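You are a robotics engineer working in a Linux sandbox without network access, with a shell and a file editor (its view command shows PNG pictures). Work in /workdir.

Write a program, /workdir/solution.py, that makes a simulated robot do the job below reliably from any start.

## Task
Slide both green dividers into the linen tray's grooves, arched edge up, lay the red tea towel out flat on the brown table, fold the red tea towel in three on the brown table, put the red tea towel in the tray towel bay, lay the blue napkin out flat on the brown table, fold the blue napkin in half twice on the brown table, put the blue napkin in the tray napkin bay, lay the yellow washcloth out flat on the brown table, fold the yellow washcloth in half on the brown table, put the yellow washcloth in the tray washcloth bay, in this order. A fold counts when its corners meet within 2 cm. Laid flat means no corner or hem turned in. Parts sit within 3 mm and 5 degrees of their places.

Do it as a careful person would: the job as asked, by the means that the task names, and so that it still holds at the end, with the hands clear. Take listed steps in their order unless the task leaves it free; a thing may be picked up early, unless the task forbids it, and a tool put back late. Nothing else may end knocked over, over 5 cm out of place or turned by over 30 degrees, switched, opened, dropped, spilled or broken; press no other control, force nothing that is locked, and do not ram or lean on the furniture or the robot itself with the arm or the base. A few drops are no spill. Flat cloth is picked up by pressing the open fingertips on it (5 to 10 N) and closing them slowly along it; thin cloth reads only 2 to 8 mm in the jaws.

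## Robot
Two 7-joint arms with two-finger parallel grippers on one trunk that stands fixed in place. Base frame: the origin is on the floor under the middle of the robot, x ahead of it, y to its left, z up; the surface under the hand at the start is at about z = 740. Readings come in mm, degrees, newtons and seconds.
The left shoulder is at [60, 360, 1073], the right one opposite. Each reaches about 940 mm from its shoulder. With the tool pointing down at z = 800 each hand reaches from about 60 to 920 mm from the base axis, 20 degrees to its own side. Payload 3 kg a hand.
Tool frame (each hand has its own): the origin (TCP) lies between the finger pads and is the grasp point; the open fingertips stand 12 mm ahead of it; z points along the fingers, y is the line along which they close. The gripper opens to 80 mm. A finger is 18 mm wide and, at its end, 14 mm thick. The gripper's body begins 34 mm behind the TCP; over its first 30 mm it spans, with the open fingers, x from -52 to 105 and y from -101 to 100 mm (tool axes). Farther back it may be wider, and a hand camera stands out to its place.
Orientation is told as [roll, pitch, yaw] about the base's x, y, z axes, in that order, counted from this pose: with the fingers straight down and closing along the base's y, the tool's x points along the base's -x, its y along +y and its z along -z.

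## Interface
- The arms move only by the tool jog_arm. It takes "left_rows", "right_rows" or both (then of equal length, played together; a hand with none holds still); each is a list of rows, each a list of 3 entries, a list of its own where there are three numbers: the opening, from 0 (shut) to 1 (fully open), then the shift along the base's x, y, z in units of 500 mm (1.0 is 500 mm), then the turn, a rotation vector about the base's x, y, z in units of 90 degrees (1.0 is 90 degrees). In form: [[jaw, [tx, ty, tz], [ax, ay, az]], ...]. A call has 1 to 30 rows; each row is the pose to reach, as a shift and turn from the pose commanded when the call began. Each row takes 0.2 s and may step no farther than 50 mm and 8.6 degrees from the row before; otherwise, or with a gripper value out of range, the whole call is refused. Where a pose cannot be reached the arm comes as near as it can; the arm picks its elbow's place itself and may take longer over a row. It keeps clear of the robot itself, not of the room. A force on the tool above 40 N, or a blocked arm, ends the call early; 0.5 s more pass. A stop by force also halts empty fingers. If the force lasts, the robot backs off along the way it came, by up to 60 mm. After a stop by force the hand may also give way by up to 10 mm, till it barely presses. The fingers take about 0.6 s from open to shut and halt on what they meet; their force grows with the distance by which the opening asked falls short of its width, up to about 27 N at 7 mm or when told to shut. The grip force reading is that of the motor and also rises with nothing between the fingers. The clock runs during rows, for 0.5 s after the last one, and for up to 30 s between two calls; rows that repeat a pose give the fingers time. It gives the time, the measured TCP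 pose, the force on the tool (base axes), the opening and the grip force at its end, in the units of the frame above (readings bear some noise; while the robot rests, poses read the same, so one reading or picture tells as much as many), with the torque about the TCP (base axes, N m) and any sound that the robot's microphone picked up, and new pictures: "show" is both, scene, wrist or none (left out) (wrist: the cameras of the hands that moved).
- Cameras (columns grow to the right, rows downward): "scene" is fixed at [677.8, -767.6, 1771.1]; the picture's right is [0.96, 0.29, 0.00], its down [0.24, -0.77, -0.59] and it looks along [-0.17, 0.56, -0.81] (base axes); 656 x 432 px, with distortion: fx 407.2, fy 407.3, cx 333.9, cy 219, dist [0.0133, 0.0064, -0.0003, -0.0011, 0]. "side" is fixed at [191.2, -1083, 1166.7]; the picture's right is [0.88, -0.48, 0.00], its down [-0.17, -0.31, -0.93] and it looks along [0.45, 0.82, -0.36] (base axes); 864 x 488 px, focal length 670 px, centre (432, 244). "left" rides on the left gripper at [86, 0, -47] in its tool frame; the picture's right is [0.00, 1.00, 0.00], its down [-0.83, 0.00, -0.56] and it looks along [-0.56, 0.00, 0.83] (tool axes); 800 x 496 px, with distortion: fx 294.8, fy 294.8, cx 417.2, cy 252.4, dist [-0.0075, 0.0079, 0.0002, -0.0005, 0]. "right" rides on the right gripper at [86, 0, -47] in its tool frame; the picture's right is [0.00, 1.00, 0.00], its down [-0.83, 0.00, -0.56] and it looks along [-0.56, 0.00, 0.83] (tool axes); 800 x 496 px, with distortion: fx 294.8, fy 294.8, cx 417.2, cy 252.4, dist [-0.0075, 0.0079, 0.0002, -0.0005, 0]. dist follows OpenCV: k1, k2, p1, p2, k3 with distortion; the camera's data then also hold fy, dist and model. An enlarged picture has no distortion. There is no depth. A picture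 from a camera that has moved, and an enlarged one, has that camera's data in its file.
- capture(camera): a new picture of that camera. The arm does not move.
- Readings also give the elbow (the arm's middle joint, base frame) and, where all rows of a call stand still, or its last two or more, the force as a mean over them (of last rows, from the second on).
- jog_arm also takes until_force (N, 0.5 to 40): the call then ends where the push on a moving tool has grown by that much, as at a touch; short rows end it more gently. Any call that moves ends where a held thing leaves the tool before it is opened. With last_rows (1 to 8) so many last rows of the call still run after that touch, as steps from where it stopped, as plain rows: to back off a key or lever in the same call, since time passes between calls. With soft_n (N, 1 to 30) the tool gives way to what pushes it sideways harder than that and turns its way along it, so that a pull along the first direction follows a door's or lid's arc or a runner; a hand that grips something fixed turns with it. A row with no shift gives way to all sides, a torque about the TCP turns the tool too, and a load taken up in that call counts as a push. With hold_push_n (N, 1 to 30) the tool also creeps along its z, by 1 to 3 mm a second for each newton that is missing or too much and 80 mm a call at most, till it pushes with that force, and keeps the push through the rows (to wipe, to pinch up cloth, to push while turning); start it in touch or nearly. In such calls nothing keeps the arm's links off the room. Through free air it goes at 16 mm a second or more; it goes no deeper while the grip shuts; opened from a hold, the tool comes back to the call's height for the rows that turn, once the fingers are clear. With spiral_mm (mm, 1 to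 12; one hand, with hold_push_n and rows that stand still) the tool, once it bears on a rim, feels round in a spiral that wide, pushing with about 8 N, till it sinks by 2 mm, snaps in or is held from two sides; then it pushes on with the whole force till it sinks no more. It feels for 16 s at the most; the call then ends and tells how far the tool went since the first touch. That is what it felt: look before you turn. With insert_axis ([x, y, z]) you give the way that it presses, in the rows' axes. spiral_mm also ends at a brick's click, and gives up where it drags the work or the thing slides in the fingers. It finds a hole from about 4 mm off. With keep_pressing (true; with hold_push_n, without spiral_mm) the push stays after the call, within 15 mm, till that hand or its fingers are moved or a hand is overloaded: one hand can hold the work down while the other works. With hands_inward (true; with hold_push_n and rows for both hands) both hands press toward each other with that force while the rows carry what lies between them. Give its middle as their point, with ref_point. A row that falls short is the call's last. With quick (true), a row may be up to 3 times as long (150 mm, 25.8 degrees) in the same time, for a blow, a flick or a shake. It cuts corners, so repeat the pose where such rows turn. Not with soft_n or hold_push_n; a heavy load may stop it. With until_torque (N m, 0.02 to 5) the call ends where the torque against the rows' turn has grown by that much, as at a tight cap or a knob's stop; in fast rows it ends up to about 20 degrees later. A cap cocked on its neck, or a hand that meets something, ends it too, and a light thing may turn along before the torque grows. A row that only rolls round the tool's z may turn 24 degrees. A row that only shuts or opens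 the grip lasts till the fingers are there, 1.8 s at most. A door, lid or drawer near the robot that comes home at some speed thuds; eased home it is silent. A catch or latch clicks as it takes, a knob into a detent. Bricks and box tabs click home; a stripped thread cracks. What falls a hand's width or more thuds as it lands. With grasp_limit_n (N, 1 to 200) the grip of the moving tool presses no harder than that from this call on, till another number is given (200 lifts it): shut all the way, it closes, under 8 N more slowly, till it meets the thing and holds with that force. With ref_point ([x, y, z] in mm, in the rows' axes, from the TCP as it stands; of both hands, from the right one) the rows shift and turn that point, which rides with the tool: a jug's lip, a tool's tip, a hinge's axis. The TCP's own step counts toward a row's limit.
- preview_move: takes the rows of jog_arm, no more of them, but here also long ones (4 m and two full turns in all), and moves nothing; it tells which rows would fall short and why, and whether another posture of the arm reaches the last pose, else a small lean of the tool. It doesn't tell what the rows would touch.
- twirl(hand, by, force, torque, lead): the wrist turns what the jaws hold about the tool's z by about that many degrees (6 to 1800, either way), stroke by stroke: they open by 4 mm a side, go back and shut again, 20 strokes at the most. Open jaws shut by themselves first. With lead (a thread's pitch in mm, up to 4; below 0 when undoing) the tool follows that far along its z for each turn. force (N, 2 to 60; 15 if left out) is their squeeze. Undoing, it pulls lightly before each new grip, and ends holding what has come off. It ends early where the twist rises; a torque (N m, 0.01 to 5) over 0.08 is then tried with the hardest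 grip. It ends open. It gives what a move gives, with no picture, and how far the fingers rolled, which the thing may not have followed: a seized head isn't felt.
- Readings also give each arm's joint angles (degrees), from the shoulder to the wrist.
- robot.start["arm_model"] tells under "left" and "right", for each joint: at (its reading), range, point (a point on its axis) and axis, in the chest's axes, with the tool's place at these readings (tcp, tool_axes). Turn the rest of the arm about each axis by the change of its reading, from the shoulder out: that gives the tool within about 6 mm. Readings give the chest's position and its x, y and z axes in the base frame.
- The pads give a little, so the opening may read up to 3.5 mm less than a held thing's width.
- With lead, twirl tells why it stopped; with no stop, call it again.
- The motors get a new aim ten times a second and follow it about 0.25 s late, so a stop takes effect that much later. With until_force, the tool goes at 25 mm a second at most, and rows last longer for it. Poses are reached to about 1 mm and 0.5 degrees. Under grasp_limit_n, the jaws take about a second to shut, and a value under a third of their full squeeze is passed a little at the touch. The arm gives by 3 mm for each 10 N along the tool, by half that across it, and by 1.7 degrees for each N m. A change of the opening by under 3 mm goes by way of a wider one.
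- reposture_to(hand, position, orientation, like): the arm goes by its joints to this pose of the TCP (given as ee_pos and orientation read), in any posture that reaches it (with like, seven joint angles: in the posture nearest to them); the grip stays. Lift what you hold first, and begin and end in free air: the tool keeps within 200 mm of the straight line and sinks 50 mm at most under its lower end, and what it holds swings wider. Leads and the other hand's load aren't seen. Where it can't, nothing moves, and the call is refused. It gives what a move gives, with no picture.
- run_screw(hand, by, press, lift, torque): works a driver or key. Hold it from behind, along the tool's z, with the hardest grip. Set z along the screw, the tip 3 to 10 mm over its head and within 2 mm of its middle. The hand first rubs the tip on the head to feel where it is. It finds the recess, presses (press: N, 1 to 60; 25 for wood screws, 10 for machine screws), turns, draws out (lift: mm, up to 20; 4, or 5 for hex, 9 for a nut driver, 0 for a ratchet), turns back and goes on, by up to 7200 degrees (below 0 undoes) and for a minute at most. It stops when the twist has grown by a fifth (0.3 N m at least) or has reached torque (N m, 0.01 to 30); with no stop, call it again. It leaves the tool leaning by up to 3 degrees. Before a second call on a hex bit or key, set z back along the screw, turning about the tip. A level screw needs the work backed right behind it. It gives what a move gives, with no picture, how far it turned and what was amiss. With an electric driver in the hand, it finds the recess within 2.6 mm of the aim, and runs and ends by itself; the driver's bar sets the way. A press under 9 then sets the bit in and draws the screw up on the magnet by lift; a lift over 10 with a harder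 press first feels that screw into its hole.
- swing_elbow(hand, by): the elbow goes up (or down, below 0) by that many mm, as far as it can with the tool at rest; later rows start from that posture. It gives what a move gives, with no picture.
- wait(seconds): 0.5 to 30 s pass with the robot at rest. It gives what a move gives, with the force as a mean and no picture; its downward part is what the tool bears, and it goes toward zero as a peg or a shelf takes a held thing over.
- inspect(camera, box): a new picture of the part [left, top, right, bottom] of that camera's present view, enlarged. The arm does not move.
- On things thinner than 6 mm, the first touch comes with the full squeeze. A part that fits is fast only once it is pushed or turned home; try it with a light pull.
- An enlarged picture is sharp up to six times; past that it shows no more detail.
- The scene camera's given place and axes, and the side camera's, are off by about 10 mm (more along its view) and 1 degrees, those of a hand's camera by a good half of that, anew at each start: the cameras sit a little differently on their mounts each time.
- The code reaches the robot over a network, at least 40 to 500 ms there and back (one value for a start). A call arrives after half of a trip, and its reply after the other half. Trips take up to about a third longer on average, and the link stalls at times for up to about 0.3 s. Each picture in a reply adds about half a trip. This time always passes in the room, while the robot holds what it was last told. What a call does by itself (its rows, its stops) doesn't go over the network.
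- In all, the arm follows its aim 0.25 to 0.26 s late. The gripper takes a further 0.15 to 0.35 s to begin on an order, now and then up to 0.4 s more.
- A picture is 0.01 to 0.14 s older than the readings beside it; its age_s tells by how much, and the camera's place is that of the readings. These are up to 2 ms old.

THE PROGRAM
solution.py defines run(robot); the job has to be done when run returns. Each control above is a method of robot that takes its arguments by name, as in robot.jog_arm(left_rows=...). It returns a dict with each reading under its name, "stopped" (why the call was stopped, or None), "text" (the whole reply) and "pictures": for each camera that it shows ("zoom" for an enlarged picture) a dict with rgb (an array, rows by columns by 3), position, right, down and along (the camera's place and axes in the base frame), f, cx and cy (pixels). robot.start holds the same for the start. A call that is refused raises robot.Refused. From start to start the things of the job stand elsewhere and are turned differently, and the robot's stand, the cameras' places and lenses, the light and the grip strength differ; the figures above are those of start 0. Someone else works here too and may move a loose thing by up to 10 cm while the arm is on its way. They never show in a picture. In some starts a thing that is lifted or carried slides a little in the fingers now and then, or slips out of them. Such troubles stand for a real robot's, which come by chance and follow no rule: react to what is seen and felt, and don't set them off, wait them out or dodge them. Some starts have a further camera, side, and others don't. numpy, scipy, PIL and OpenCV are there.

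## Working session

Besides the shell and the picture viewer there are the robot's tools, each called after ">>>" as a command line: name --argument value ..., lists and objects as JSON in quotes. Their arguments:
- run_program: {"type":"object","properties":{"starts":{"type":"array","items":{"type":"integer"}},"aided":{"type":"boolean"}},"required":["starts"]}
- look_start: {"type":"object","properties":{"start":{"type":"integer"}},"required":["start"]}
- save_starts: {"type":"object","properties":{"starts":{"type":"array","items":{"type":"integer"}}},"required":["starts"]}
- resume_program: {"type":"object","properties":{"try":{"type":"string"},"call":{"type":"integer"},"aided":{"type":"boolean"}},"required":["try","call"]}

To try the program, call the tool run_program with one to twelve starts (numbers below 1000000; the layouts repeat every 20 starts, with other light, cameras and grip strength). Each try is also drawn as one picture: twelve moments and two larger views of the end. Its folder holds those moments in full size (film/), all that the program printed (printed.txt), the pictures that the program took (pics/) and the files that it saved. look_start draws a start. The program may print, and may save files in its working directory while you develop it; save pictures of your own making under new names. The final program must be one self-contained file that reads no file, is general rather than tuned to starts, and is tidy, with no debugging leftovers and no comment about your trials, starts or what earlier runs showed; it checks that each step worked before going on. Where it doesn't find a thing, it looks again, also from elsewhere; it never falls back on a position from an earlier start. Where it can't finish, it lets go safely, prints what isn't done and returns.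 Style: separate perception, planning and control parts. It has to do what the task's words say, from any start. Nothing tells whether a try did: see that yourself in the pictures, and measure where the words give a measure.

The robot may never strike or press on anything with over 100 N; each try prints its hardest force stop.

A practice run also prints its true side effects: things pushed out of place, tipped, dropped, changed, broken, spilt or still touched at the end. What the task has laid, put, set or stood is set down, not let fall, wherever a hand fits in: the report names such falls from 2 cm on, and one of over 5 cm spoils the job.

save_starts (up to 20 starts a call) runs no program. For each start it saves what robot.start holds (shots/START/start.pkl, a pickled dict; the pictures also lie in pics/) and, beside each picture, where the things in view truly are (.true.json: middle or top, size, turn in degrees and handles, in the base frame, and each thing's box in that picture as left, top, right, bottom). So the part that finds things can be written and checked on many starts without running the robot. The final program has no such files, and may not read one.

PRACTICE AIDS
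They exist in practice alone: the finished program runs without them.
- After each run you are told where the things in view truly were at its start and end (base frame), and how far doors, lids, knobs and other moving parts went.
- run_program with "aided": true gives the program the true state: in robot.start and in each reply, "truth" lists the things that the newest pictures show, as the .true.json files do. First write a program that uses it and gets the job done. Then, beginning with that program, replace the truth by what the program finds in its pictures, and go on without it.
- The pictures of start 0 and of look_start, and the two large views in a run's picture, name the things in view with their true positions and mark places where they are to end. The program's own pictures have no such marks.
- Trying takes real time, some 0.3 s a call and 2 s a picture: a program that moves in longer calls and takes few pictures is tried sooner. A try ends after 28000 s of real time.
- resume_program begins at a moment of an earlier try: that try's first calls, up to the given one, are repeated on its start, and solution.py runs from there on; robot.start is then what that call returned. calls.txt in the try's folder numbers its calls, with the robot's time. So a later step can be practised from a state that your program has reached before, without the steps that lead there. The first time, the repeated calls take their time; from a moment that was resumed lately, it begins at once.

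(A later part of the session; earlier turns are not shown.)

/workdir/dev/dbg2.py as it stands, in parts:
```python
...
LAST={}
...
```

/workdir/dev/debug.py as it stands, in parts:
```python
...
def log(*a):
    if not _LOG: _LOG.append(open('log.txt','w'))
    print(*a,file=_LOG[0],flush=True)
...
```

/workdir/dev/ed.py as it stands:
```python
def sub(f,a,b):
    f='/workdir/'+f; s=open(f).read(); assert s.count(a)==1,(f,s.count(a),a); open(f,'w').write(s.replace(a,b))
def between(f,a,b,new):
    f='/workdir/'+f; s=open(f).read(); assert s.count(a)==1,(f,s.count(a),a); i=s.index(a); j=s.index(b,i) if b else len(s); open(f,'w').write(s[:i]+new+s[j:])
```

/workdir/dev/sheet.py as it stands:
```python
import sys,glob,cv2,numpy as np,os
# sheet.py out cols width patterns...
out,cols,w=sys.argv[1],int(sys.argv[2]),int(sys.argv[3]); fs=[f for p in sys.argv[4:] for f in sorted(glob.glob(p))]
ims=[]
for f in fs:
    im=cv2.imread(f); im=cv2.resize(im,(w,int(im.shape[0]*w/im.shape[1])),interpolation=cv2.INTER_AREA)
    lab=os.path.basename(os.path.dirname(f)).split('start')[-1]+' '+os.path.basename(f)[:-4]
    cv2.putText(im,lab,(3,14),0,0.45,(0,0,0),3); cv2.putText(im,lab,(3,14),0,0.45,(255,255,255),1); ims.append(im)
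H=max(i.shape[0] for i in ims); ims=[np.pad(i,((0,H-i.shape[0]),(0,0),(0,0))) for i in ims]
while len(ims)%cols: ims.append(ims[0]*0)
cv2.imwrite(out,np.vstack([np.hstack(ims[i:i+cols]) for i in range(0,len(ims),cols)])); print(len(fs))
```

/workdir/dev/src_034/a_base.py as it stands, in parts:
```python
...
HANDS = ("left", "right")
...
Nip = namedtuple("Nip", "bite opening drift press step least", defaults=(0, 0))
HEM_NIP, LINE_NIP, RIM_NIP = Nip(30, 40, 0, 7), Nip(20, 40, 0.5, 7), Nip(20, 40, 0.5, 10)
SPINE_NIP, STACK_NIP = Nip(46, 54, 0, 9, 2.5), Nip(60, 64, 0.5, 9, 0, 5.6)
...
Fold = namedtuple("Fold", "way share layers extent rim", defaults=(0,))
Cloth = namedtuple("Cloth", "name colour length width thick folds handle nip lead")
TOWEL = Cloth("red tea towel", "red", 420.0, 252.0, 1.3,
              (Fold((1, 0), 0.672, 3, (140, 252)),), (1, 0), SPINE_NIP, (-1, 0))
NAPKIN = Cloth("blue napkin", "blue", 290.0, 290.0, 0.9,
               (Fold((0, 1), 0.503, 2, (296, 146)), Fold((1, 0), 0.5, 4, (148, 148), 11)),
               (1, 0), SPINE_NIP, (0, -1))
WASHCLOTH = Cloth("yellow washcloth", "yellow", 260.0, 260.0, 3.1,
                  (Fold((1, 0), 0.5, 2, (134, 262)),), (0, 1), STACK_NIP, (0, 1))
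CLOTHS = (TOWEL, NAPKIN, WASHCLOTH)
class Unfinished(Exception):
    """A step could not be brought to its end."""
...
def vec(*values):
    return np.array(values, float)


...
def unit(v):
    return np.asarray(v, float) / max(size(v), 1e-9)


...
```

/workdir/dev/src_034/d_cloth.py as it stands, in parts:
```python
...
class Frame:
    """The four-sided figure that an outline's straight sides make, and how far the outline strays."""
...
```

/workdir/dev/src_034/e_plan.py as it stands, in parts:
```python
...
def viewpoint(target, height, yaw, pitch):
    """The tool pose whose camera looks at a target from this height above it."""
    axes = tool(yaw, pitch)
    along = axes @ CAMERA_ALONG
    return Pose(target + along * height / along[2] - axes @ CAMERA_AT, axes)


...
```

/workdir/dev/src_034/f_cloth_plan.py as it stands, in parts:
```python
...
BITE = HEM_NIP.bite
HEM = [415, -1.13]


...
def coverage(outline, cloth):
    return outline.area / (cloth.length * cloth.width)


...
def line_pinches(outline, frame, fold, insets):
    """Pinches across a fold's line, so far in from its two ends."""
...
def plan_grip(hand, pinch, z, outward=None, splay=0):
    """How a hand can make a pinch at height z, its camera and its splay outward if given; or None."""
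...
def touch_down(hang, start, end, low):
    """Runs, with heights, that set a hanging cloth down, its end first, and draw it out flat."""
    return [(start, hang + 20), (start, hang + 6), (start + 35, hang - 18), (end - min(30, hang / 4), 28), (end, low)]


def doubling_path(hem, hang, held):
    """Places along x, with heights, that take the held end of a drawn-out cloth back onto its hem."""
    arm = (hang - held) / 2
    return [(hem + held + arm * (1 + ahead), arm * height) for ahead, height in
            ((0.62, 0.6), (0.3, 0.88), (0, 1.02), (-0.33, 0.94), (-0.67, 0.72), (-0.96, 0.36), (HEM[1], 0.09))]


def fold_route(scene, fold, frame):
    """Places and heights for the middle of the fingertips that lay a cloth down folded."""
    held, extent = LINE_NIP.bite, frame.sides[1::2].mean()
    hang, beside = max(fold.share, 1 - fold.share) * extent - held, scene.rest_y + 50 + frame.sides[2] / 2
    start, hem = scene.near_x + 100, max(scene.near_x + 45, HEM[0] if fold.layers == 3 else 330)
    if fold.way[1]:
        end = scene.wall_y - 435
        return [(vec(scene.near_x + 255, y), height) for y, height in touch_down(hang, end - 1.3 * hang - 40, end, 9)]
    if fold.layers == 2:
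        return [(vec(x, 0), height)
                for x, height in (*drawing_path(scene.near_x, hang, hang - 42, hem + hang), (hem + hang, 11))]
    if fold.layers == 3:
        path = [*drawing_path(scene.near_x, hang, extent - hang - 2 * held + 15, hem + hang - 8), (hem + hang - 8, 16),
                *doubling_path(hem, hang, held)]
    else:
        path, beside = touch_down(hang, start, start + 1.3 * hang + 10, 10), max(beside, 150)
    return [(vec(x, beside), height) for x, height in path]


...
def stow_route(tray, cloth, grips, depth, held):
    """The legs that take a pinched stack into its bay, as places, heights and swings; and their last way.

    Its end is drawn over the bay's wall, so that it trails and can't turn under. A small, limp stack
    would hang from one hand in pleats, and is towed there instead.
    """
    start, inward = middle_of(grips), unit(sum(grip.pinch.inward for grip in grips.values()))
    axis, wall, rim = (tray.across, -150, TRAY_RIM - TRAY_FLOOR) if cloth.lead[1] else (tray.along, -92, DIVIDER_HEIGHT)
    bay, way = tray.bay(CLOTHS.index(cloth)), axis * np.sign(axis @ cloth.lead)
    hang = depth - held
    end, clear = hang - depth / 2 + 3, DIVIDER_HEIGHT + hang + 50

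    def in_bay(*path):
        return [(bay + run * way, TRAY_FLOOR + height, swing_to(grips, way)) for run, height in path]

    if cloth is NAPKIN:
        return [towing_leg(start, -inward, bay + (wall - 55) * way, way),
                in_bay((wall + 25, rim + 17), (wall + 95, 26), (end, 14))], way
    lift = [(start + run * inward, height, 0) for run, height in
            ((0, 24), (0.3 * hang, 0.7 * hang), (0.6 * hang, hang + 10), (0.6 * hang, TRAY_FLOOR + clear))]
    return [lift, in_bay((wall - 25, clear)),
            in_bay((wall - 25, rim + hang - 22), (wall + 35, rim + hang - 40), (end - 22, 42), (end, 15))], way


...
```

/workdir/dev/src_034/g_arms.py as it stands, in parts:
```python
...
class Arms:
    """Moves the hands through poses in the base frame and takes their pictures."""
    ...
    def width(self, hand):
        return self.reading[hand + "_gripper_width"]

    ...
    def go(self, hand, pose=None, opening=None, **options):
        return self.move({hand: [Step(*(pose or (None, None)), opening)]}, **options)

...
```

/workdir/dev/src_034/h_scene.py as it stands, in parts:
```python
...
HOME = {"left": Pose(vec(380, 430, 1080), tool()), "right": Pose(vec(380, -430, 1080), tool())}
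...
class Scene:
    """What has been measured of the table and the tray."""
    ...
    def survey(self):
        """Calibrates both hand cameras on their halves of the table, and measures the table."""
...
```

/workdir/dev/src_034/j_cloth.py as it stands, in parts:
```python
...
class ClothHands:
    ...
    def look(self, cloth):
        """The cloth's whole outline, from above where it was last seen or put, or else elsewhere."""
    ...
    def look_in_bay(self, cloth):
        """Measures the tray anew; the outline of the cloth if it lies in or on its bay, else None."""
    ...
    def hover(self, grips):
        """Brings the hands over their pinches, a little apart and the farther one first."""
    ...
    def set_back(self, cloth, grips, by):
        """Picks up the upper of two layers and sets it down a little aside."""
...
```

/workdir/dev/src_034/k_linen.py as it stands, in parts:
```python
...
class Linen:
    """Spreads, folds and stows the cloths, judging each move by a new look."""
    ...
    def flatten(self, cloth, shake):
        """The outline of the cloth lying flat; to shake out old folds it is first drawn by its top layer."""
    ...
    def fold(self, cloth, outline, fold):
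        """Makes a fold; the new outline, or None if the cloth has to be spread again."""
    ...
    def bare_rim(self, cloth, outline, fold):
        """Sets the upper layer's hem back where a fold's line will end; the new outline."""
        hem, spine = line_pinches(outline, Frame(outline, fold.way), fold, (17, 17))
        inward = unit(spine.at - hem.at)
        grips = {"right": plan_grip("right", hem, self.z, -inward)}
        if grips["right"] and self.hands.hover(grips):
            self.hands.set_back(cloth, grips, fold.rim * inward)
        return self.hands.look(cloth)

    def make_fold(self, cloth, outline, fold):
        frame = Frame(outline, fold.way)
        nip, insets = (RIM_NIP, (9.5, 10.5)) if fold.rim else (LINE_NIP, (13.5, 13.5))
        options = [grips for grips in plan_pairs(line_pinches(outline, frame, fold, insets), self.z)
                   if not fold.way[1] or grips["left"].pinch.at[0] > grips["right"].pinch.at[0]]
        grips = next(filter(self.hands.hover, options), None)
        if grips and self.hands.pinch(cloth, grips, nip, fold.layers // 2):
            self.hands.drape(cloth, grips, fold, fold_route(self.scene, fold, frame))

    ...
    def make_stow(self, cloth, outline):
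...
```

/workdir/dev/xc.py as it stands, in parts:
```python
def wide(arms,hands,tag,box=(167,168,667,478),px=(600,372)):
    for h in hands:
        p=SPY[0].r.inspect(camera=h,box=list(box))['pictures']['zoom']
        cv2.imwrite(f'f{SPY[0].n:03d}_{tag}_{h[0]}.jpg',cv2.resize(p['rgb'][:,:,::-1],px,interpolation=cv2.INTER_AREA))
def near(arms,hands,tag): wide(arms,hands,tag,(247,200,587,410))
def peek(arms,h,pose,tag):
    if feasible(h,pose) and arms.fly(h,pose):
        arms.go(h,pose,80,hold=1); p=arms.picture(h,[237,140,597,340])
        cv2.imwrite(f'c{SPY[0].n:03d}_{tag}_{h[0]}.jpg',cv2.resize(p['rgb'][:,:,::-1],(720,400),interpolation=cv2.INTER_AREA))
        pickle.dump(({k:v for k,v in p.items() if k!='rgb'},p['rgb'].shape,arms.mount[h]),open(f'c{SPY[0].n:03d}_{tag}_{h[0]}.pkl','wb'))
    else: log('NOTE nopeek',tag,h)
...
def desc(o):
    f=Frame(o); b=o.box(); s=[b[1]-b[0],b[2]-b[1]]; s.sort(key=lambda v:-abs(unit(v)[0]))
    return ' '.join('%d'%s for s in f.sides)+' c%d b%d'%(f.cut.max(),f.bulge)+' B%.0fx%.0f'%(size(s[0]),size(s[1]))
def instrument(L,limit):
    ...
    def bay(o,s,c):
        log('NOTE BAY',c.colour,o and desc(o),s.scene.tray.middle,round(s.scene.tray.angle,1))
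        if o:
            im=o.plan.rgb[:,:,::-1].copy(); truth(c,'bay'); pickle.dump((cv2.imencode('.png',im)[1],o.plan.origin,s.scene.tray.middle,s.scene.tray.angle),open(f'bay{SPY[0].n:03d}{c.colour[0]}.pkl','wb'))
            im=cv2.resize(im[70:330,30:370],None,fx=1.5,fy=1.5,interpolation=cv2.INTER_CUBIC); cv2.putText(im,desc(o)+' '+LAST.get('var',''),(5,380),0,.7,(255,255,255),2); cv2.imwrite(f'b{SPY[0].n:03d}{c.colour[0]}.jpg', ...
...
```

```bash
cd /workdir; PYTHONPATH=dev python3 - <<'EOF'
from ed import *
f='src/f_cloth_plan.py'
sub(f,"HEM = [415, -1.13]\n","HEM = [475, 170]\n")
sub(f,"(HEM[1], 0.09)","(-1.07, 0.09)")
sub(f,"start, hem = scene.near_x + 100,","start, hem = scene.near_x + HEM[1],")
sub(f,"""        end = scene.wall_y - 435
        return [(vec(scene.near_x + 255, y), height) for y, height in touch_down(hang, end - 1.3 * hang - 40, end, 9)]""",
"""        end = scene.wall_y - 435 if fold.way[1] > 0 else scene.rest_y + 90
        return [(vec(scene.near_x + 255, y), height) for y, height in touch_down(hang, end - fold.way[1] * (1.3 * hang + 25), end, 9)]""")
sub(f,"hang - depth / 2 + 3,","hang - depth / 2 - 5,")
f='src/k_linen.py'
between(f,"        hem, spine = line_pinches(","        return self.hands.look(cloth)","""        side = cloth.folds[0].way[1]
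        hem, spine = line_pinches(outline, Frame(outline, fold.way), fold, (17, 17))[::side]
        inward = unit(spine.at - hem.at)
        hand = HANDS[side > 0]
        grips = {hand: plan_grip(hand, hem, self.z, -inward)}
        if grips[hand] and self.hands.hover(grips):
            self.hands.set_back(cloth, grips, fold.rim * inward)
""")
sub(f,"(RIM_NIP, (9.5, 10.5))","(RIM_NIP, (9.5, 10.5)[::cloth.folds[0].way[1]])")
f='src/a_base.py'
sub(f,"(Fold((1, 0), 0.672, 3, (140, 252)),), (1, 0), SPINE_NIP, (-1, 0))","(Fold((1, 0), 0.672, 3, (140, 252)),), (-1, 0), Nip(34, 42, 0, 12, 2.8), (-1, 0))")
sub(f,"(148, 148), 11)","(148, 148), 13)")
EOF
cat > dev/x20.py <<'EOF'

LIMIT=320
PLAN={8:'S36d',1:'S36d',13:'S36d',0:'S36',5:'S46',10:'S46',3:'S46d',7:'H34',17:'H34',11:'P34',4:'Wd',9:'Wd'}
_flat=is_flat
def is_flat(o,c,l): return _flat(o,c,l+(8 if c is WASHCLOTH else 4))
def EXP(robot,key):
    T,N,W=CLOTHS; plan=PLAN[key]; c=W if plan[0]=='W' else N; LAST['var']=plan
    arms,scene=(quick_scene if plan[-1]=='d' else bare_scene)(robot); L=Linen(arms,scene); instrument(L,9999); H=L.hands; oo=L.open_out
    def open_out(c,*a):
        if arms.reading['t']>LIMIT+(0 if c is N else 70): raise Unfinished('time')
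        return oo(c,*a)
    L.open_out=open_out
    def mark(what,hands):
        who=sys._getframe(1).f_code.co_name
        if who in('lay_in','back_off') or who=='drape' and LAST.get('two') and what=='hang' or what=='open' and sys._getframe(2).f_code.co_name=='lay_in':
            wide(arms,list(hands),who[:3]+what); log('NOTE lay_in',what,[arms.width(h) for h in hands])
    H.mark=mark; pr=H.press
    def press(grips,nip,heights,steps):
        if nip is RIM_NIP and steps[0][1]==40: near(arms,[HANDS[plan[0]!='S']],'pre')
        return pr(grips,nip,heights,steps)
    H.press=press
    if c is N:
        b=int(plan[1:3]); nip=Nip(b,b+8,0,9 if b==46 else 11,2.5); folds=(N[5][0]._replace(way=(0,-1 if plan[0]=='S' else 1)),N[5][1])
        Cloth.nip=property(lambda c:nip); Cloth.handle=property(lambda c:(1,0) if plan[0]=='P' else (0,-1)); Cloth.folds=property(lambda c:folds); HEM[1]=100 if plan[0]=='P' else 165
        o=L.flatten(N,shake=False); L.make_fold(N,o,N.folds[0]); o=H.look(N); log('NOTE FOLD blue 2',desc(o)); LAST['two']=True
        L.fold(N,o,N.folds[1]); LAST['two']=False; LAST['tag']='F4'; o=LAST['o']
    else: o=L.flatten(c,shake=False); L.make_fold(c,o,c.folds[0]); o=H.look(c); log('NOTE far',desc(o))
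    if coverage(o,c)>1.3/c.folds[-1].layers or arms.reading['t']>LIMIT+210: return
    L.make_stow(c,o)
    b=scene.tray.bay(CLOTHS.index(c))
    H.look_in_bay(c)
    if c is N: peek(arms,'right',viewpoint(vec(b[0]-25,b[1]+55,752),170,-65,-8),'bay')
    else: peek(arms,'right',viewpoint(vec(b[0]-50,b[1],752),230,180,35),'bay')
def bare_scene(robot):
    arms=Arms(robot); scene=Scene(arms); scene.survey(); arms.go("left", HOME["left"]); d=scene.tray.middle-(625,-480); scene.rest_y=28+d[1]; scene.rest_at=vec(780,-140)+d
    log('scene',scene.table_z,scene.near_x,scene.wall_y,scene.rest_y); return arms,scene
EOF
dev/build.sh dev/xc.py dev/x20.py; cd /tmp; sed -i "s/('blue','F4'):(460,605,128,274)/('blue','F4'):(515,662,76,224)/; s/('blue','F2'):(410,700,66,216)/('blue','F2'):(405,700,20,168)/" d7.py; (for k in 8 5 7 11 4; do python3 d7.py $k > /tmp/o$k.txt 2>&1 & done; wait; tail -n 12 /tmp/o{8,5,7,11,4}.txt); cat /workdir/dev/dry.py | head -60; grep -n "rest_y" /workdir/src/i_dividers.py; grep -a -h "^scene" /workdir/runs/0[23]*_start{4,13,14,3}/log.txt | tail
```

```text
==> /tmp/o8.txt <==
8
  128
  0

==> /tmp/o5.txt <==
5
  128
  0

==> /tmp/o7.txt <==
7
  127
  0

==> /tmp/o11.txt <==
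11
  128
  0

==> /tmp/o4.txt <==
4
  72
  0
# dry run of the cloth moves against a perfect fake robot, on a saved outline
import sys,pickle,glob,numpy as np
src=open('/workdir/solution.py').read(); exec(src)
os.chdir('/tmp')
class Fake:
    Refused=Exception
    def __init__(s):
        s.start=pickle.load(open('/workdir/shots/0/start.pkl','rb')); s.r=dict(s.start); s.P={h:Pose(vec(*s.start[h+'_ee_pos']),tool()) for h in HANDS}; s.worst=[]
    def inspect(s,**kw): return {'pictures':{'zoom':s.start['pictures']['left']}}
    def capture(s,**kw): return s.inspect()
    def preview_move(s,**kw): return {'text':'ok'}
    def reposture_to(s,hand,position,orientation,like):
        r,p,y=orientation; s.P[hand]=Pose(vec(*position),tool(y,p,r)); s.r[hand+'_ee_pos']=position; s.r[hand+'_orientation']=orientation; s.r['t']+=2.5; s.r['stopped']=None
        return dict(s.r)
    def jog_arm(s,**kw):
        n=0
        for h in HANDS:
            rows=kw.get(h+'_rows')
            if not rows: continue
            b=s.P[h]; prev=b; n=len(rows); assert n<=30
            for j,t,a in rows:
                p=Pose(b.at+500*vec(*t),Rotation.from_rotvec(vec(*a)*90,degrees=True).as_matrix()@b.axes)
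                assert 0<=j<=1 and size(p.at-prev.at)<=50 and angle_of(p.axes@prev.axes.T)<=8.6,(j,size(p.at-prev.at),angle_of(p.axes@prev.axes.T)); prev=p
                if reach_margin(h,p)<3 or abs(twist(h,p))>158 or wrist_bend(h,p)<3: s.worst.append((sys._getframe(3).f_code.co_name,sys._getframe(4).f_code.co_name,h,p.at.round(),round(reach_margin(h,p)),round(twist(h,p)),round(wrist_bend(h,p))))
            s.P[h]=p; s.r[h+'_ee_pos']=p.at.tolist(); s.r[h+'_orientation']=Rotation.from_matrix(p.axes@np.diag([-1.,1,-1])).as_euler('xyz',degrees=True).tolist(); s.r[h+'_gripper_width']=max(80*j,3)
        s.r['t']+=0.2*n+0.8; s.r['stopped']=None
        return dict(s.r)

def rect(x0,x1,y0,y1):
    p=Plan.__new__(Plan); p.origin=vec(100,-300); p.cell=1.; st=np.arange(860.); p.xy=p.origin+np.stack(np.meshgrid(st,st,indexing='ij'),-1); p.seen=np.ones((860,860),bool); p.rgb=np.zeros((860,860,3),np.uint8)
    return Outline(p,(p.xy[...,0]>x0)&(p.xy[...,0]<x1)&(p.xy[...,1]>y0)&(p.xy[...,1]<y1))
C={c.colour:c for c in CLOTHS}
def loadp(f):
    png,origin,seen,colour,nx,wy=pickle.load(open(f,'rb'))
    p=Plan.__new__(Plan); p.origin=origin; p.cell=1.; st=np.arange(860.); p.xy=p.origin+np.stack(np.meshgrid(st,st,indexing='ij'),-1)
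    p.seen=np.unpackbits(seen)[:860*860].reshape(860,860)>0; p.rgb=cv2.imdecode(png,1)
    x,y=np.moveaxis(p.xy,-1,0); area=(x>nx+3)&(x<nx+690)&(y<wy-4)&(y>-310)
    return p,area,C[colour]
def loado(f):
    p,area,c=loadp(f); m=cloth_mask(p,c.colour,area); return (None if m is None else Outline(p,m)),c
def fake(ry=-30):
    fk=Fake(); sp=Spy(fk); SPY[:]=[sp]; arms=Arms(sp); sc=Scene(arms); sc.table_z,sc.near_x,sc.wall_y,sc.rest_y,sc.tray=740,300,628,ry,Tray((625,-480),0)
    sc.rest_at=vec(700,-142); sc.first_views['left']=View(fk.start['pictures']['left']); return fk,Linen(arms,sc)
77:                    if self.scene.rest_y is None:
78:                        self.scene.rest_y = rest_border(found)
scene 740.342668043929 247.0 682.0 15.54996239865504
scene 740.5274133170348 246.0 682.0 15.32898292485693
scene 740.4142115108539 247.0 681.0 89.37550986799147
scene 740.2716888351151 246.0 682.0 89.27215041177169
scene 740.2722288979598 247.0 682.0 89.47913210139308
scene 740.4077230692404 247.0 681.0 89.174634528968
scene 740.2647688956642 246.0 682.0 89.28038154063012
scene 739.5243464972511 295.0 632.0 -27.536920721232775
scene 740.4079986799619 295.0 631.0 -27.84192837615535
scene 740.0880125365161 295.0 631.0 -27.63756414484743grep: /workdir/runs/0[23]*_start13/log.txt: No such file or directory
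grep: /workdir/runs/0[23]*_start14/log.txt: No such file or directory
```

>>> run_program --starts '[8,1,13,3,0,5,10,7,17,11,4,9]' --aided true

```text
start 8: the program ran to its end; ended at 357 s after 154 calls; force stops 1, the hardest at 40 N; side effects: none; picture: runs/035_start8/film.png
truly, at the start (base frame, mm): tray divider middle [615.0, -160.0, 771.0], turned 20.0 degrees; tray divider middle [661.0, -144.0, 771.0], turned 20.0 degrees; red tea towel middle [449.0, 340.0, 761.0]; brown table top [655.0, -60.0, 740.0], turned 90.0 degrees; tray towel bay top [434.0, -480.0, 748.0], turned 90.0 degrees; blue napkin middle [675.0, 374.0, 756.0]; tray napkin bay top [625.0, -480.0, 748.0], turned 90.0 degrees; yellow washcloth middle [716.0, 122.0, 758.0]; tray washcloth bay top [817.0, -480.0, 748.0], turned 90.0 degrees; slotted rest middle [638.0, -152.0, 750.0], turned -70.0 degrees; linen tray middle [625.0, -480.0, 762.0], turned 0.0 degrees
truly, at the end (base frame, mm): tray divider middle [724.0, -480.0, 774.0], turned 0.0 degrees; tray divider middle [528.0, -481.0, 774.0], turned 0.0 degrees; red tea towel middle [471.0, 475.0, 758.0]; brown table top [655.0, -60.0, 740.0], turned 90.0 degrees; tray towel bay top [434.0, -480.0, 748.0], turned 90.0 degrees; blue napkin middle [516.0, 158.0, 742.0]; tray napkin bay top [625.0, -480.0, 748.0], turned 90.0 degrees; yellow washcloth middle [726.0, 491.0, 758.0]; tray washcloth bay top [817.0, -480.0, 748.0], turned 90.0 degrees; linen tray middle [625.0, -480.0, 762.0], turned 0.0 degrees; slotted rest middle [637.0, -152.0, 750.0], turned -70.0 degrees
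flatten
    laid = self.open_out(cloth, outline, moves, laid, tried)
  File "solution.py", line 2243, in open_out
    if arms.reading['t']>LIMIT+(0 if c is N else 70): raise Unfinished('time')
                                                      ^^^^^^^^^^^^^^^^^^^^^^^^
<run_path>.Unfinished: time

start 1: the program ran to its end; ended at 445 s after 194 calls; force stops 0; side effects: none; picture: runs/035_start1/film.png
truly, at the start (base frame, mm): tray divider middle [652.0, -155.0, 771.0], turned 9.0 degrees; tray divider middle [699.0, -147.0, 771.0], turned 9.0 degrees; red tea towel middle [449.0, 341.0, 761.0]; brown table top [655.0, -60.0, 740.0], turned 90.0 degrees; tray towel bay top [434.0, -480.0, 748.0], turned 90.0 degrees; blue napkin middle [675.0, 374.0, 756.0]; tray napkin bay top [625.0, -480.0, 748.0], turned 90.0 degrees; yellow washcloth middle [716.0, 123.0, 758.0]; tray washcloth bay top [817.0, -480.0, 748.0], turned 90.0 degrees; slotted rest middle [675.0, -151.0, 750.0], turned -81.0 degrees; linen tray middle [625.0, -480.0, 762.0], turned 0.0 degrees
truly, at the end (base frame, mm): tray divider middle [724.0, -480.0, 774.0], turned 0.0 degrees; tray divider middle [528.0, -480.0, 774.0], turned 0.0 degrees; red tea towel middle [480.0, 489.0, 756.0]; brown table top [655.0, -60.0, 740.0], turned 90.0 degrees; tray towel bay top [434.0, -480.0, 748.0], turned 90.0 degrees; blue napkin middle [619.0, -463.0, 754.0]; tray napkin bay top [626.0, -480.0, 748.0], turned 90.0 degrees; yellow washcloth middle [716.0, 500.0, 762.0]; tray washcloth bay top [817.0, -480.0, 748.0], turned 90.0 degrees; linen tray middle [626.0, -480.0, 762.0], turned 0.0 degrees; slotted rest middle [676.0, -151.0, 750.0], turned -81.0 degrees

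start 13: the program ran to its end; ended at 447 s after 198 calls; force stops 0; side effects: none; picture: runs/035_start13/film.png
truly, at the start (base frame, mm): tray divider middle [690.0, -80.0, 771.0], turned -11.0 degrees; tray divider middle [737.0, -89.0, 771.0], turned -11.0 degrees; red tea towel middle [399.0, 391.0, 761.0]; brown table top [605.0, -10.0, 740.0], turned 90.0 degrees; tray towel bay top [384.0, -430.0, 748.0], turned 90.0 degrees; blue napkin middle [625.0, 424.0, 756.0]; tray napkin bay top [575.0, -430.0, 748.0], turned 90.0 degrees; yellow washcloth middle [666.0, 173.0, 758.0]; tray washcloth bay top [767.0, -430.0, 748.0], turned 90.0 degrees; slotted rest middle [713.0, -85.0, 750.0], turned -101.0 degrees; linen tray middle [575.0, -430.0, 762.0], turned 0.0 degrees
truly, at the end (base frame, mm): tray divider middle [674.0, -430.0, 774.0], turned 0.0 degrees; tray divider middle [478.0, -430.0, 774.0], turned 0.0 degrees; red tea towel middle [403.0, 536.0, 761.0]; brown table top [605.0, -10.0, 740.0], turned 90.0 degrees; tray towel bay top [384.0, -430.0, 748.0], turned 90.0 degrees; blue napkin middle [574.0, -422.0, 753.0]; tray napkin bay top [575.0, -430.0, 748.0], turned 90.0 degrees; yellow washcloth middle [673.0, 535.0, 761.0]; tray washcloth bay top [767.0, -430.0, 748.0], turned 90.0 degrees; linen tray middle [575.0, -430.0, 762.0], turned 0.0 degrees; slotted rest middle [715.0, -85.0, 750.0], turned -101.0 degrees

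start 3: the program ran to its end; ended at 486 s after 193 calls; force stops 0; side effects: none; picture: runs/035_start3/film.png
truly, at the start (base frame, mm): tray divider middle [644.0, -118.0, 771.0], turned 0.0 degrees; tray divider middle [692.0, -118.0, 771.0], turned 0.0 degrees; red tea towel middle [449.0, 340.0, 761.0]; brown table top [655.0, -60.0, 740.0], turned 90.0 degrees; tray towel bay top [434.0, -480.0, 748.0], turned 90.0 degrees; blue napkin middle [675.0, 374.0, 756.0]; tray napkin bay top [625.0, -480.0, 748.0], turned 90.0 degrees; yellow washcloth middle [716.0, 122.0, 758.0]; tray washcloth bay top [817.0, -480.0, 748.0], turned 90.0 degrees; slotted rest middle [668.0, -118.0, 750.0], turned -90.0 degrees; linen tray middle [625.0, -480.0, 762.0], turned 0.0 degrees
truly, at the end (base frame, mm): tray divider middle [724.0, -481.0, 774.0], turned 0.0 degrees; tray divider middle [528.0, -481.0, 774.0], turned 0.0 degrees; red tea towel middle [454.0, 481.0, 754.0]; brown table top [655.0, -60.0, 740.0], turned 90.0 degrees; tray towel bay top [434.0, -480.0, 748.0], turned 90.0 degrees; blue napkin middle [632.0, -465.0, 752.0]; tray napkin bay top [625.0, -480.0, 748.0], turned 90.0 degrees; yellow washcloth middle [725.0, 494.0, 761.0]; tray washcloth bay top [817.0, -480.0, 748.0], turned 90.0 degrees; linen tray middle [625.0, -480.0, 762.0], turned 0.0 degrees; slotted rest middle [669.0, -118.0, 750.0], turned -90.0 degrees

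start 0: the program ran to its end; ended at 358 s after 137 calls; force stops 0; side effects: none; picture: runs/035_start0/film.png
truly, at the start (base frame, mm): tray divider middle [779.0, -143.0, 771.0], turned 1.0 degrees; tray divider middle [827.0, -142.0, 771.0], turned 1.0 degrees; red tea towel middle [449.0, 341.0, 761.0]; brown table top [655.0, -60.0, 740.0], turned 90.0 degrees; tray towel bay top [434.0, -480.0, 748.0], turned 90.0 degrees; blue napkin middle [675.0, 374.0, 756.0]; tray napkin bay top [625.0, -480.0, 748.0], turned 90.0 degrees; yellow washcloth middle [716.0, 123.0, 758.0]; tray washcloth bay top [817.0, -480.0, 748.0], turned 90.0 degrees; slotted rest middle [803.0, -142.0, 750.0], turned -89.0 degrees; linen tray middle [625.0, -480.0, 762.0], turned 0.0 degrees
truly, at the end (base frame, mm): tray divider middle [779.0, -143.0, 771.0], turned 1.0 degrees; tray divider middle [827.0, -142.0, 771.0], turned 1.0 degrees; red tea towel middle [478.0, 490.0, 756.0]; brown table top [655.0, -60.0, 740.0], turned 90.0 degrees; tray towel bay top [434.0, -480.0, 748.0], turned 90.0 degrees; blue napkin middle [619.0, -469.0, 755.0]; tray napkin bay top [625.0, -480.0, 748.0], turned 90.0 degrees; yellow washcloth middle [722.0, 501.0, 761.0]; tray washcloth bay top [817.0, -480.0, 748.0], turned 90.0 degrees; linen tray middle [625.0, -480.0, 762.0], turned 0.0 degrees; slotted rest middle [803.0, -142.0, 750.0], turned -89.0 degrees

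start 5: the program ran to its end; ended at 417 s after 148 calls; force stops 0; side effects: none; picture: runs/035_start5/film.png
truly, at the start (base frame, mm): tray divider middle [786.0, -131.0, 771.0], turned 2.0 degrees; tray divider middle [834.0, -129.0, 771.0], turned 2.0 degrees; red tea towel middle [449.0, 340.0, 761.0]; brown table top [655.0, -60.0, 740.0], turned 90.0 degrees; tray towel bay top [434.0, -480.0, 748.0], turned 90.0 degrees; blue napkin middle [675.0, 374.0, 756.0]; tray napkin bay top [625.0, -480.0, 748.0], turned 90.0 degrees; yellow washcloth middle [716.0, 122.0, 758.0]; tray washcloth bay top [817.0, -480.0, 748.0], turned 90.0 degrees; linen tray middle [625.0, -480.0, 762.0], turned 0.0 degrees; slotted rest middle [810.0, -130.0, 750.0], turned -88.0 degrees
truly, at the end (base frame, mm): tray divider middle [786.0, -131.0, 771.0], turned 2.0 degrees; tray divider middle [834.0, -129.0, 771.0], turned 2.0 degrees; red tea towel middle [462.0, 486.0, 758.0]; brown table top [655.0, -60.0, 740.0], turned 90.0 degrees; tray towel bay top [434.0, -480.0, 748.0], turned 90.0 degrees; blue napkin middle [626.0, -481.0, 754.0]; tray napkin bay top [625.0, -480.0, 748.0], turned 90.0 degrees; yellow washcloth middle [721.0, 475.0, 760.0]; tray washcloth bay top [817.0, -480.0, 748.0], turned 90.0 degrees; linen tray middle [625.0, -480.0, 762.0], turned 0.0 degrees; slotted rest middle [810.0, -130.0, 750.0], turned -88.0 degrees

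start 10: the program ran to its end; ended at 362 s after 134 calls; force stops 0; side effects: none; picture: runs/035_start10/film.png
truly, at the start (base frame, mm): tray divider middle [765.0, -152.0, 771.0], turned -9.0 degrees; tray divider middle [812.0, -159.0, 771.0], turned -9.0 degrees; red tea towel middle [449.0, 340.0, 761.0]; brown table top [655.0, -60.0, 740.0], turned 90.0 degrees; tray towel bay top [434.0, -480.0, 748.0], turned 90.0 degrees; blue napkin middle [675.0, 374.0, 756.0]; tray napkin bay top [625.0, -480.0, 748.0], turned 90.0 degrees; yellow washcloth middle [716.0, 122.0, 758.0]; tray washcloth bay top [817.0, -480.0, 748.0], turned 90.0 degrees; linen tray middle [625.0, -480.0, 762.0], turned 0.0 degrees; slotted rest middle [789.0, -156.0, 750.0], turned -99.0 degrees
truly, at the end (base frame, mm): tray divider middle [765.0, -152.0, 771.0], turned -9.0 degrees; tray divider middle [812.0, -159.0, 771.0], turned -9.0 degrees; red tea towel middle [454.0, 499.0, 758.0]; brown table top [655.0, -60.0, 740.0], turned 90.0 degrees; tray towel bay top [433.0, -480.0, 748.0], turned 90.0 degrees; blue napkin middle [625.0, -482.0, 753.0]; tray napkin bay top [625.0, -480.0, 748.0], turned 90.0 degrees; yellow washcloth middle [724.0, 479.0, 761.0]; tray washcloth bay top [816.0, -480.0, 748.0], turned 90.0 degrees; linen tray middle [625.0, -480.0, 762.0], turned 0.0 degrees; slotted rest middle [789.0, -156.0, 750.0], turned -99.0 degrees

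start 7: the program ran to its end; ended at 367 s after 136 calls; force stops 0; side effects: none; picture: runs/035_start7/film.png
truly, at the start (base frame, mm): tray divider middle [790.0, -138.0, 771.0], turned 7.0 degrees; tray divider middle [838.0, -132.0, 771.0], turned 7.0 degrees; red tea towel middle [449.0, 341.0, 761.0]; brown table top [655.0, -60.0, 740.0], turned 90.0 degrees; tray towel bay top [434.0, -480.0, 748.0], turned 90.0 degrees; blue napkin middle [675.0, 374.0, 756.0]; tray napkin bay top [625.0, -480.0, 748.0], turned 90.0 degrees; yellow washcloth middle [716.0, 123.0, 758.0]; tray washcloth bay top [817.0, -480.0, 748.0], turned 90.0 degrees; linen tray middle [625.0, -480.0, 762.0], turned 0.0 degrees; slotted rest middle [814.0, -135.0, 750.0], turned -83.0 degrees
truly, at the end (base frame, mm): tray divider middle [790.0, -138.0, 771.0], turned 7.0 degrees; tray divider middle [838.0, -132.0, 771.0], turned 7.0 degrees; red tea towel middle [465.0, 516.0, 758.0]; brown table top [655.0, -60.0, 740.0], turned 90.0 degrees; tray towel bay top [434.0, -480.0, 748.0], turned 90.0 degrees; blue napkin middle [636.0, -431.0, 758.0]; tray napkin bay top [625.0, -480.0, 748.0], turned 90.0 degrees; yellow washcloth middle [716.0, 501.0, 761.0]; tray washcloth bay top [817.0, -480.0, 748.0], turned 90.0 degrees; linen tray middle [625.0, -480.0, 762.0], turned 0.0 degrees; slotted rest middle [814.0, -135.0, 750.0], turned -83.0 degrees

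start 17: the program ran to its end; ended at 329 s after 106 calls; force stops 0; side effects: none; picture: runs/035_start17/film.png
truly, at the start (base frame, mm): tray divider middle [763.0, -152.0, 771.0], turned -6.0 degrees; tray divider middle [811.0, -157.0, 771.0], turned -6.0 degrees; red tea towel middle [449.0, 341.0, 761.0]; brown table top [655.0, -60.0, 740.0], turned 90.0 degrees; tray towel bay top [434.0, -480.0, 748.0], turned 90.0 degrees; blue napkin middle [675.0, 374.0, 756.0]; tray napkin bay top [625.0, -480.0, 748.0], turned 90.0 degrees; yellow washcloth middle [716.0, 123.0, 758.0]; tray washcloth bay top [817.0, -480.0, 748.0], turned 90.0 degrees; linen tray middle [625.0, -480.0, 762.0], turned 0.0 degrees; slotted rest middle [787.0, -154.0, 750.0], turned -96.0 degrees
truly, at the end (base frame, mm): tray divider middle [763.0, -152.0, 771.0], turned -6.0 degrees; tray divider middle [811.0, -157.0, 771.0], turned -6.0 degrees; red tea towel middle [460.0, 496.0, 757.0]; brown table top [655.0, -60.0, 740.0], turned 90.0 degrees; tray towel bay top [434.0, -480.0, 748.0], turned 90.0 degrees; blue napkin middle [623.0, 252.0, 746.0]; tray napkin bay top [625.0, -480.0, 748.0], turned 90.0 degrees; yellow washcloth middle [727.0, 492.0, 760.0]; tray washcloth bay top [817.0, -480.0, 748.0], turned 90.0 degrees; linen tray middle [625.0, -480.0, 762.0], turned 0.0 degrees
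flatten
    laid = self.open_out(cloth, outline, moves, laid, tried)
  File "solution.py", line 2243, in open_out
    if arms.reading['t']>LIMIT+(0 if c is N else 70): raise Unfinished('time')
                                                      ^^^^^^^^^^^^^^^^^^^^^^^^
<run_path>.Unfinished: time

start 11: the program ran to its end; ended at 396 s after 147 calls; force stops 0; side effects: none; picture: runs/035_start11/film.png
truly, at the start (base frame, mm): tray divider middle [762.0, -142.0, 771.0], turned 16.0 degrees; tray divider middle [808.0, -129.0, 771.0], turned 16.0 degrees; red tea towel middle [449.0, 341.0, 761.0]; brown table top [655.0, -60.0, 740.0], turned 90.0 degrees; tray towel bay top [434.0, -480.0, 748.0], turned 90.0 degrees; blue napkin middle [675.0, 374.0, 756.0]; tray napkin bay top [625.0, -480.0, 748.0], turned 90.0 degrees; yellow washcloth middle [716.0, 123.0, 758.0]; tray washcloth bay top [817.0, -480.0, 748.0], turned 90.0 degrees; slotted rest middle [785.0, -136.0, 750.0], turned -74.0 degrees; linen tray middle [625.0, -480.0, 762.0], turned 0.0 degrees
truly, at the end (base frame, mm): tray divider middle [762.0, -142.0, 771.0], turned 16.0 degrees; tray divider middle [808.0, -129.0, 771.0], turned 16.0 degrees; red tea towel middle [480.0, 449.0, 757.0]; brown table top [655.0, -60.0, 740.0], turned 90.0 degrees; tray towel bay top [434.0, -480.0, 748.0], turned 90.0 degrees; blue napkin middle [616.0, -461.0, 751.0]; tray napkin bay top [625.0, -480.0, 748.0], turned 90.0 degrees; yellow washcloth middle [722.0, 499.0, 761.0]; tray washcloth bay top [817.0, -480.0, 748.0], turned 90.0 degrees; linen tray middle [625.0, -480.0, 762.0], turned 0.0 degrees; slotted rest middle [785.0, -136.0, 750.0], turned -74.0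 degrees

start 4: the program ran to its end; ended at 515 s after 197 calls; force stops 0; side effects: none; picture: runs/035_start4/film.png
truly, at the start (base frame, mm): tray divider middle [728.0, -74.0, 771.0], turned -1.0 degrees; tray divider middle [776.0, -75.0, 771.0], turned -1.0 degrees; red tea towel middle [399.0, 390.0, 761.0]; brown table top [605.0, -10.0, 740.0], turned 90.0 degrees; tray towel bay top [384.0, -430.0, 748.0], turned 90.0 degrees; blue napkin middle [625.0, 424.0, 756.0]; tray napkin bay top [575.0, -430.0, 748.0], turned 90.0 degrees; yellow washcloth middle [666.0, 172.0, 758.0]; tray washcloth bay top [767.0, -430.0, 748.0], turned 90.0 degrees; linen tray middle [575.0, -430.0, 762.0], turned 0.0 degrees; slotted rest middle [752.0, -75.0, 750.0], turned -91.0 degrees
truly, at the end (base frame, mm): tray divider middle [674.0, -431.0, 774.0], turned 0.0 degrees; tray divider middle [477.0, -430.0, 774.0], turned 0.0 degrees; red tea towel middle [415.0, 541.0, 758.0]; brown table top [605.0, -10.0, 740.0], turned 90.0 degrees; tray towel bay top [384.0, -430.0, 748.0], turned 90.0 degrees; blue napkin middle [665.0, 561.0, 759.0]; tray napkin bay top [575.0, -430.0, 748.0], turned 90.0 degrees; yellow washcloth middle [777.0, -448.0, 755.0]; tray washcloth bay top [767.0, -430.0, 748.0], turned 90.0 degrees; linen tray middle [575.0, -430.0, 762.0], turned 0.0 degrees; slotted rest middle [753.0, -75.0, 750.0], turned -91.0 degrees

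start 9: the program ran to its end; ended at 358 s after 149 calls; force stops 0; side effects: none; picture: runs/035_start9/film.png
truly, at the start (base frame, mm): tray divider middle [700.0, -126.0, 771.0], turned -20.0 degrees; tray divider middle [745.0, -143.0, 771.0], turned -20.0 degrees; red tea towel middle [449.0, 341.0, 761.0]; brown table top [655.0, -60.0, 740.0], turned 90.0 degrees; tray towel bay top [434.0, -480.0, 748.0], turned 90.0 degrees; blue napkin middle [675.0, 374.0, 756.0]; tray napkin bay top [625.0, -480.0, 748.0], turned 90.0 degrees; yellow washcloth middle [716.0, 123.0, 758.0]; tray washcloth bay top [817.0, -480.0, 748.0], turned 90.0 degrees; slotted rest middle [722.0, -135.0, 750.0], turned -110.0 degrees
truly, at the end (base frame, mm): tray divider middle [723.0, -480.0, 774.0], turned 0.0 degrees; tray divider middle [527.0, -480.0, 774.0], turned 0.0 degrees; red tea towel middle [450.0, 489.0, 759.0]; brown table top [655.0, -60.0, 740.0], turned 90.0 degrees; tray towel bay top [434.0, -480.0, 748.0], turned 90.0 degrees; blue napkin middle [726.0, 518.0, 758.0]; tray napkin bay top [625.0, -480.0, 748.0], turned 90.0 degrees; yellow washcloth middle [815.0, -490.0, 755.0]; tray washcloth bay top [817.0, -480.0, 748.0], turned 90.0 degrees; linen tray middle [625.0, -480.0, 762.0], turned 0.0 degrees; slotted rest middle [722.0, -135.0, 750.0], turned -110.0 degrees
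```

```bash
cd /workdir; for s in 8 1 13 3 0 5 10 7 17 11 4 9; do echo "== $s $(grep -a -E "NOTE|TRUTH bay" runs/035_start$s/log.txt | sed -E "s/NOTE //; s/lay_in //; s/.*'top_z'/top/; s/ B[0-9x]+//; s/\[ [0-9. -]+\] [-0-9.]+//" | tr '\n' '|')"; done; S="1 13 0 3 5 10 7 11"; python3 dev/sheet.py v/a.png 8 245 $(for s in $S; do ls runs/035_start$s/o*b.jpg | tail -1; done) $(for s in $S; do ls runs/035_start$s/b*b.jpg; done); python3 dev/sheet.py v/b.png 4 490 $(for s in $S; do ls runs/035_start$s/c*bay_r.jpg; done) runs/035_start{4,9}/{b*y.jpg,c*bay_r.jpg}; python3 -c "
import cv2,numpy as np
a,b=cv2.imread('v/a.png'),cv2.imread('v/b.png'); m=np.vstack([a,b]); cv2.imwrite('v/a.png',m[m.max((1,2))>0])"
```

```text
== 8 re0.0/1.9|    o=L.flatten(N,shake=False); L.make_fold(N,o,N.folds[0]); o=H.look(N); log('FOLD blue 2',desc(o)); LAST['two']=True|
== 1 FLAT blue 290 285 290 285 c5 b6 t=292|FOLD blue 2 120 306 123 285 c6 b5|hang [2.2, 2.7]|FOLD blue 4 False 149 152 148 161 c12 b12 t=406|leg [3.4]|leg [3.4]|open [39.5]|BAY blue 180 135 145 140 c27 b26 |top: 775.0}|
== 13 FLAT blue 287 283 293 289 c4 b5 t=290|FOLD blue 2 120 304 119 290 c9 b9|hang [2.3, 2.8]|FOLD blue 4 False 172 173 136 141 c25 b25 t=407|leg [2.3]|leg [2.2]|open [40.0]|BAY blue 176 165 147 138 c19 b20 |top: 780.0}|
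== 3 FLAT blue 286 291 295 297 c7 b6 t=310|FOLD blue 2 142 298 147 295 c7 b8|hang [2.9, 2.8]|FOLD blue 4 True 151 149 149 154 c5 b4 t=445|leg [2.5]|leg [2.5]|open [32.3]|BAY blue 171 145 146 152 c15 b12 |top: 771.0}|
== 0 FLAT blue 293 280 287 289 c4 b11 t=194|FOLD blue 2 144 302 143 296 c6 b6|hang [2.4, 3.3]|FOLD blue 4 False 163 172 141 162 c22 b23 t=319|leg [2.6]|leg [2.6]|open [39.7]|BAY blue 174 152 152 163 c28 b20 |top: 777.0}|
== 5 re0.2/2.0|FLAT blue 288 279 284 286 c8 b12 t=250|FOLD blue 2 145 298 143 292 c7 b7|hang [2.0, 2.3]|FOLD blue 4 False 174 151 151 175 c26 b18 t=371|leg [3.1]|leg [3.1]|open [40.2]|BAY blue 141 144 170 186 c27 b25 |top: 783.0}|
== 10 FLAT blue 288 288 296 285 c4 b4 t=197|FOLD blue 2 145 295 145 304 c11 b12|hang [2.4, 3.1]|FOLD blue 4 False 168 164 143 166 c22 b22 t=317|leg [2.5]|leg [2.5]|open [31.5]|BAY blue 151 147 166 169 c23 b23 |top: 787.0}|
== 7 FLAT blue 286 286 296 289 c4 b9 t=204|FOLD blue 2 144 298 148 296 c1 b3|hang [2.4, 3.0]|FOLD blue 4 True 152 159 147 151 c8 b7 t=328|leg [3.0]|leg [3.0]|open [40.0]|BAY blue 209 102 236 142 c20 b35 |top: 801.0}|
== 17 re0.0/3.2|re0.1/2.4|    o=L.flatten(N,shake=False); L.make_fold(N,o,N.folds[0]); o=H.look(N); log('FOLD blue 2',desc(o)); LAST['two']=True|
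== 11 re0.0/5.7|re0.4/3.6|FLAT blue 291 279 294 277 c4 b14 t=236|FOLD blue 2 145 292 146 290 c4 b5|hang [2.6, 3.2]|FOLD blue 4 True 150 147 148 145 c4 b4 t=354|leg [2.9]|leg [2.9]|open [40.0]|BAY blue 149 142 141 146 c6 b6 |top: 765.0}|
== 4 FLAT yellow 266 267 249 263 c6 b6 t=421|far 267 136 262 134 c10 b12|leg [7.5]|leg [7.5]|leg [7.5]|open [39.9]|BAY yellow 264 123 247 136 c11 b16 |top: 776.0}|nopeek bay right|
== 9 FLAT yellow 271 257 265 257 c6 b5 t=270|far 274 128 267 129 c8 b8|leg [7.9]|leg [7.8]|leg [7.6]|open [40.1]|BAY yellow 272 139 267 122 c13 b16 |top: 777.0}|nopeek bay right|
16
10
```

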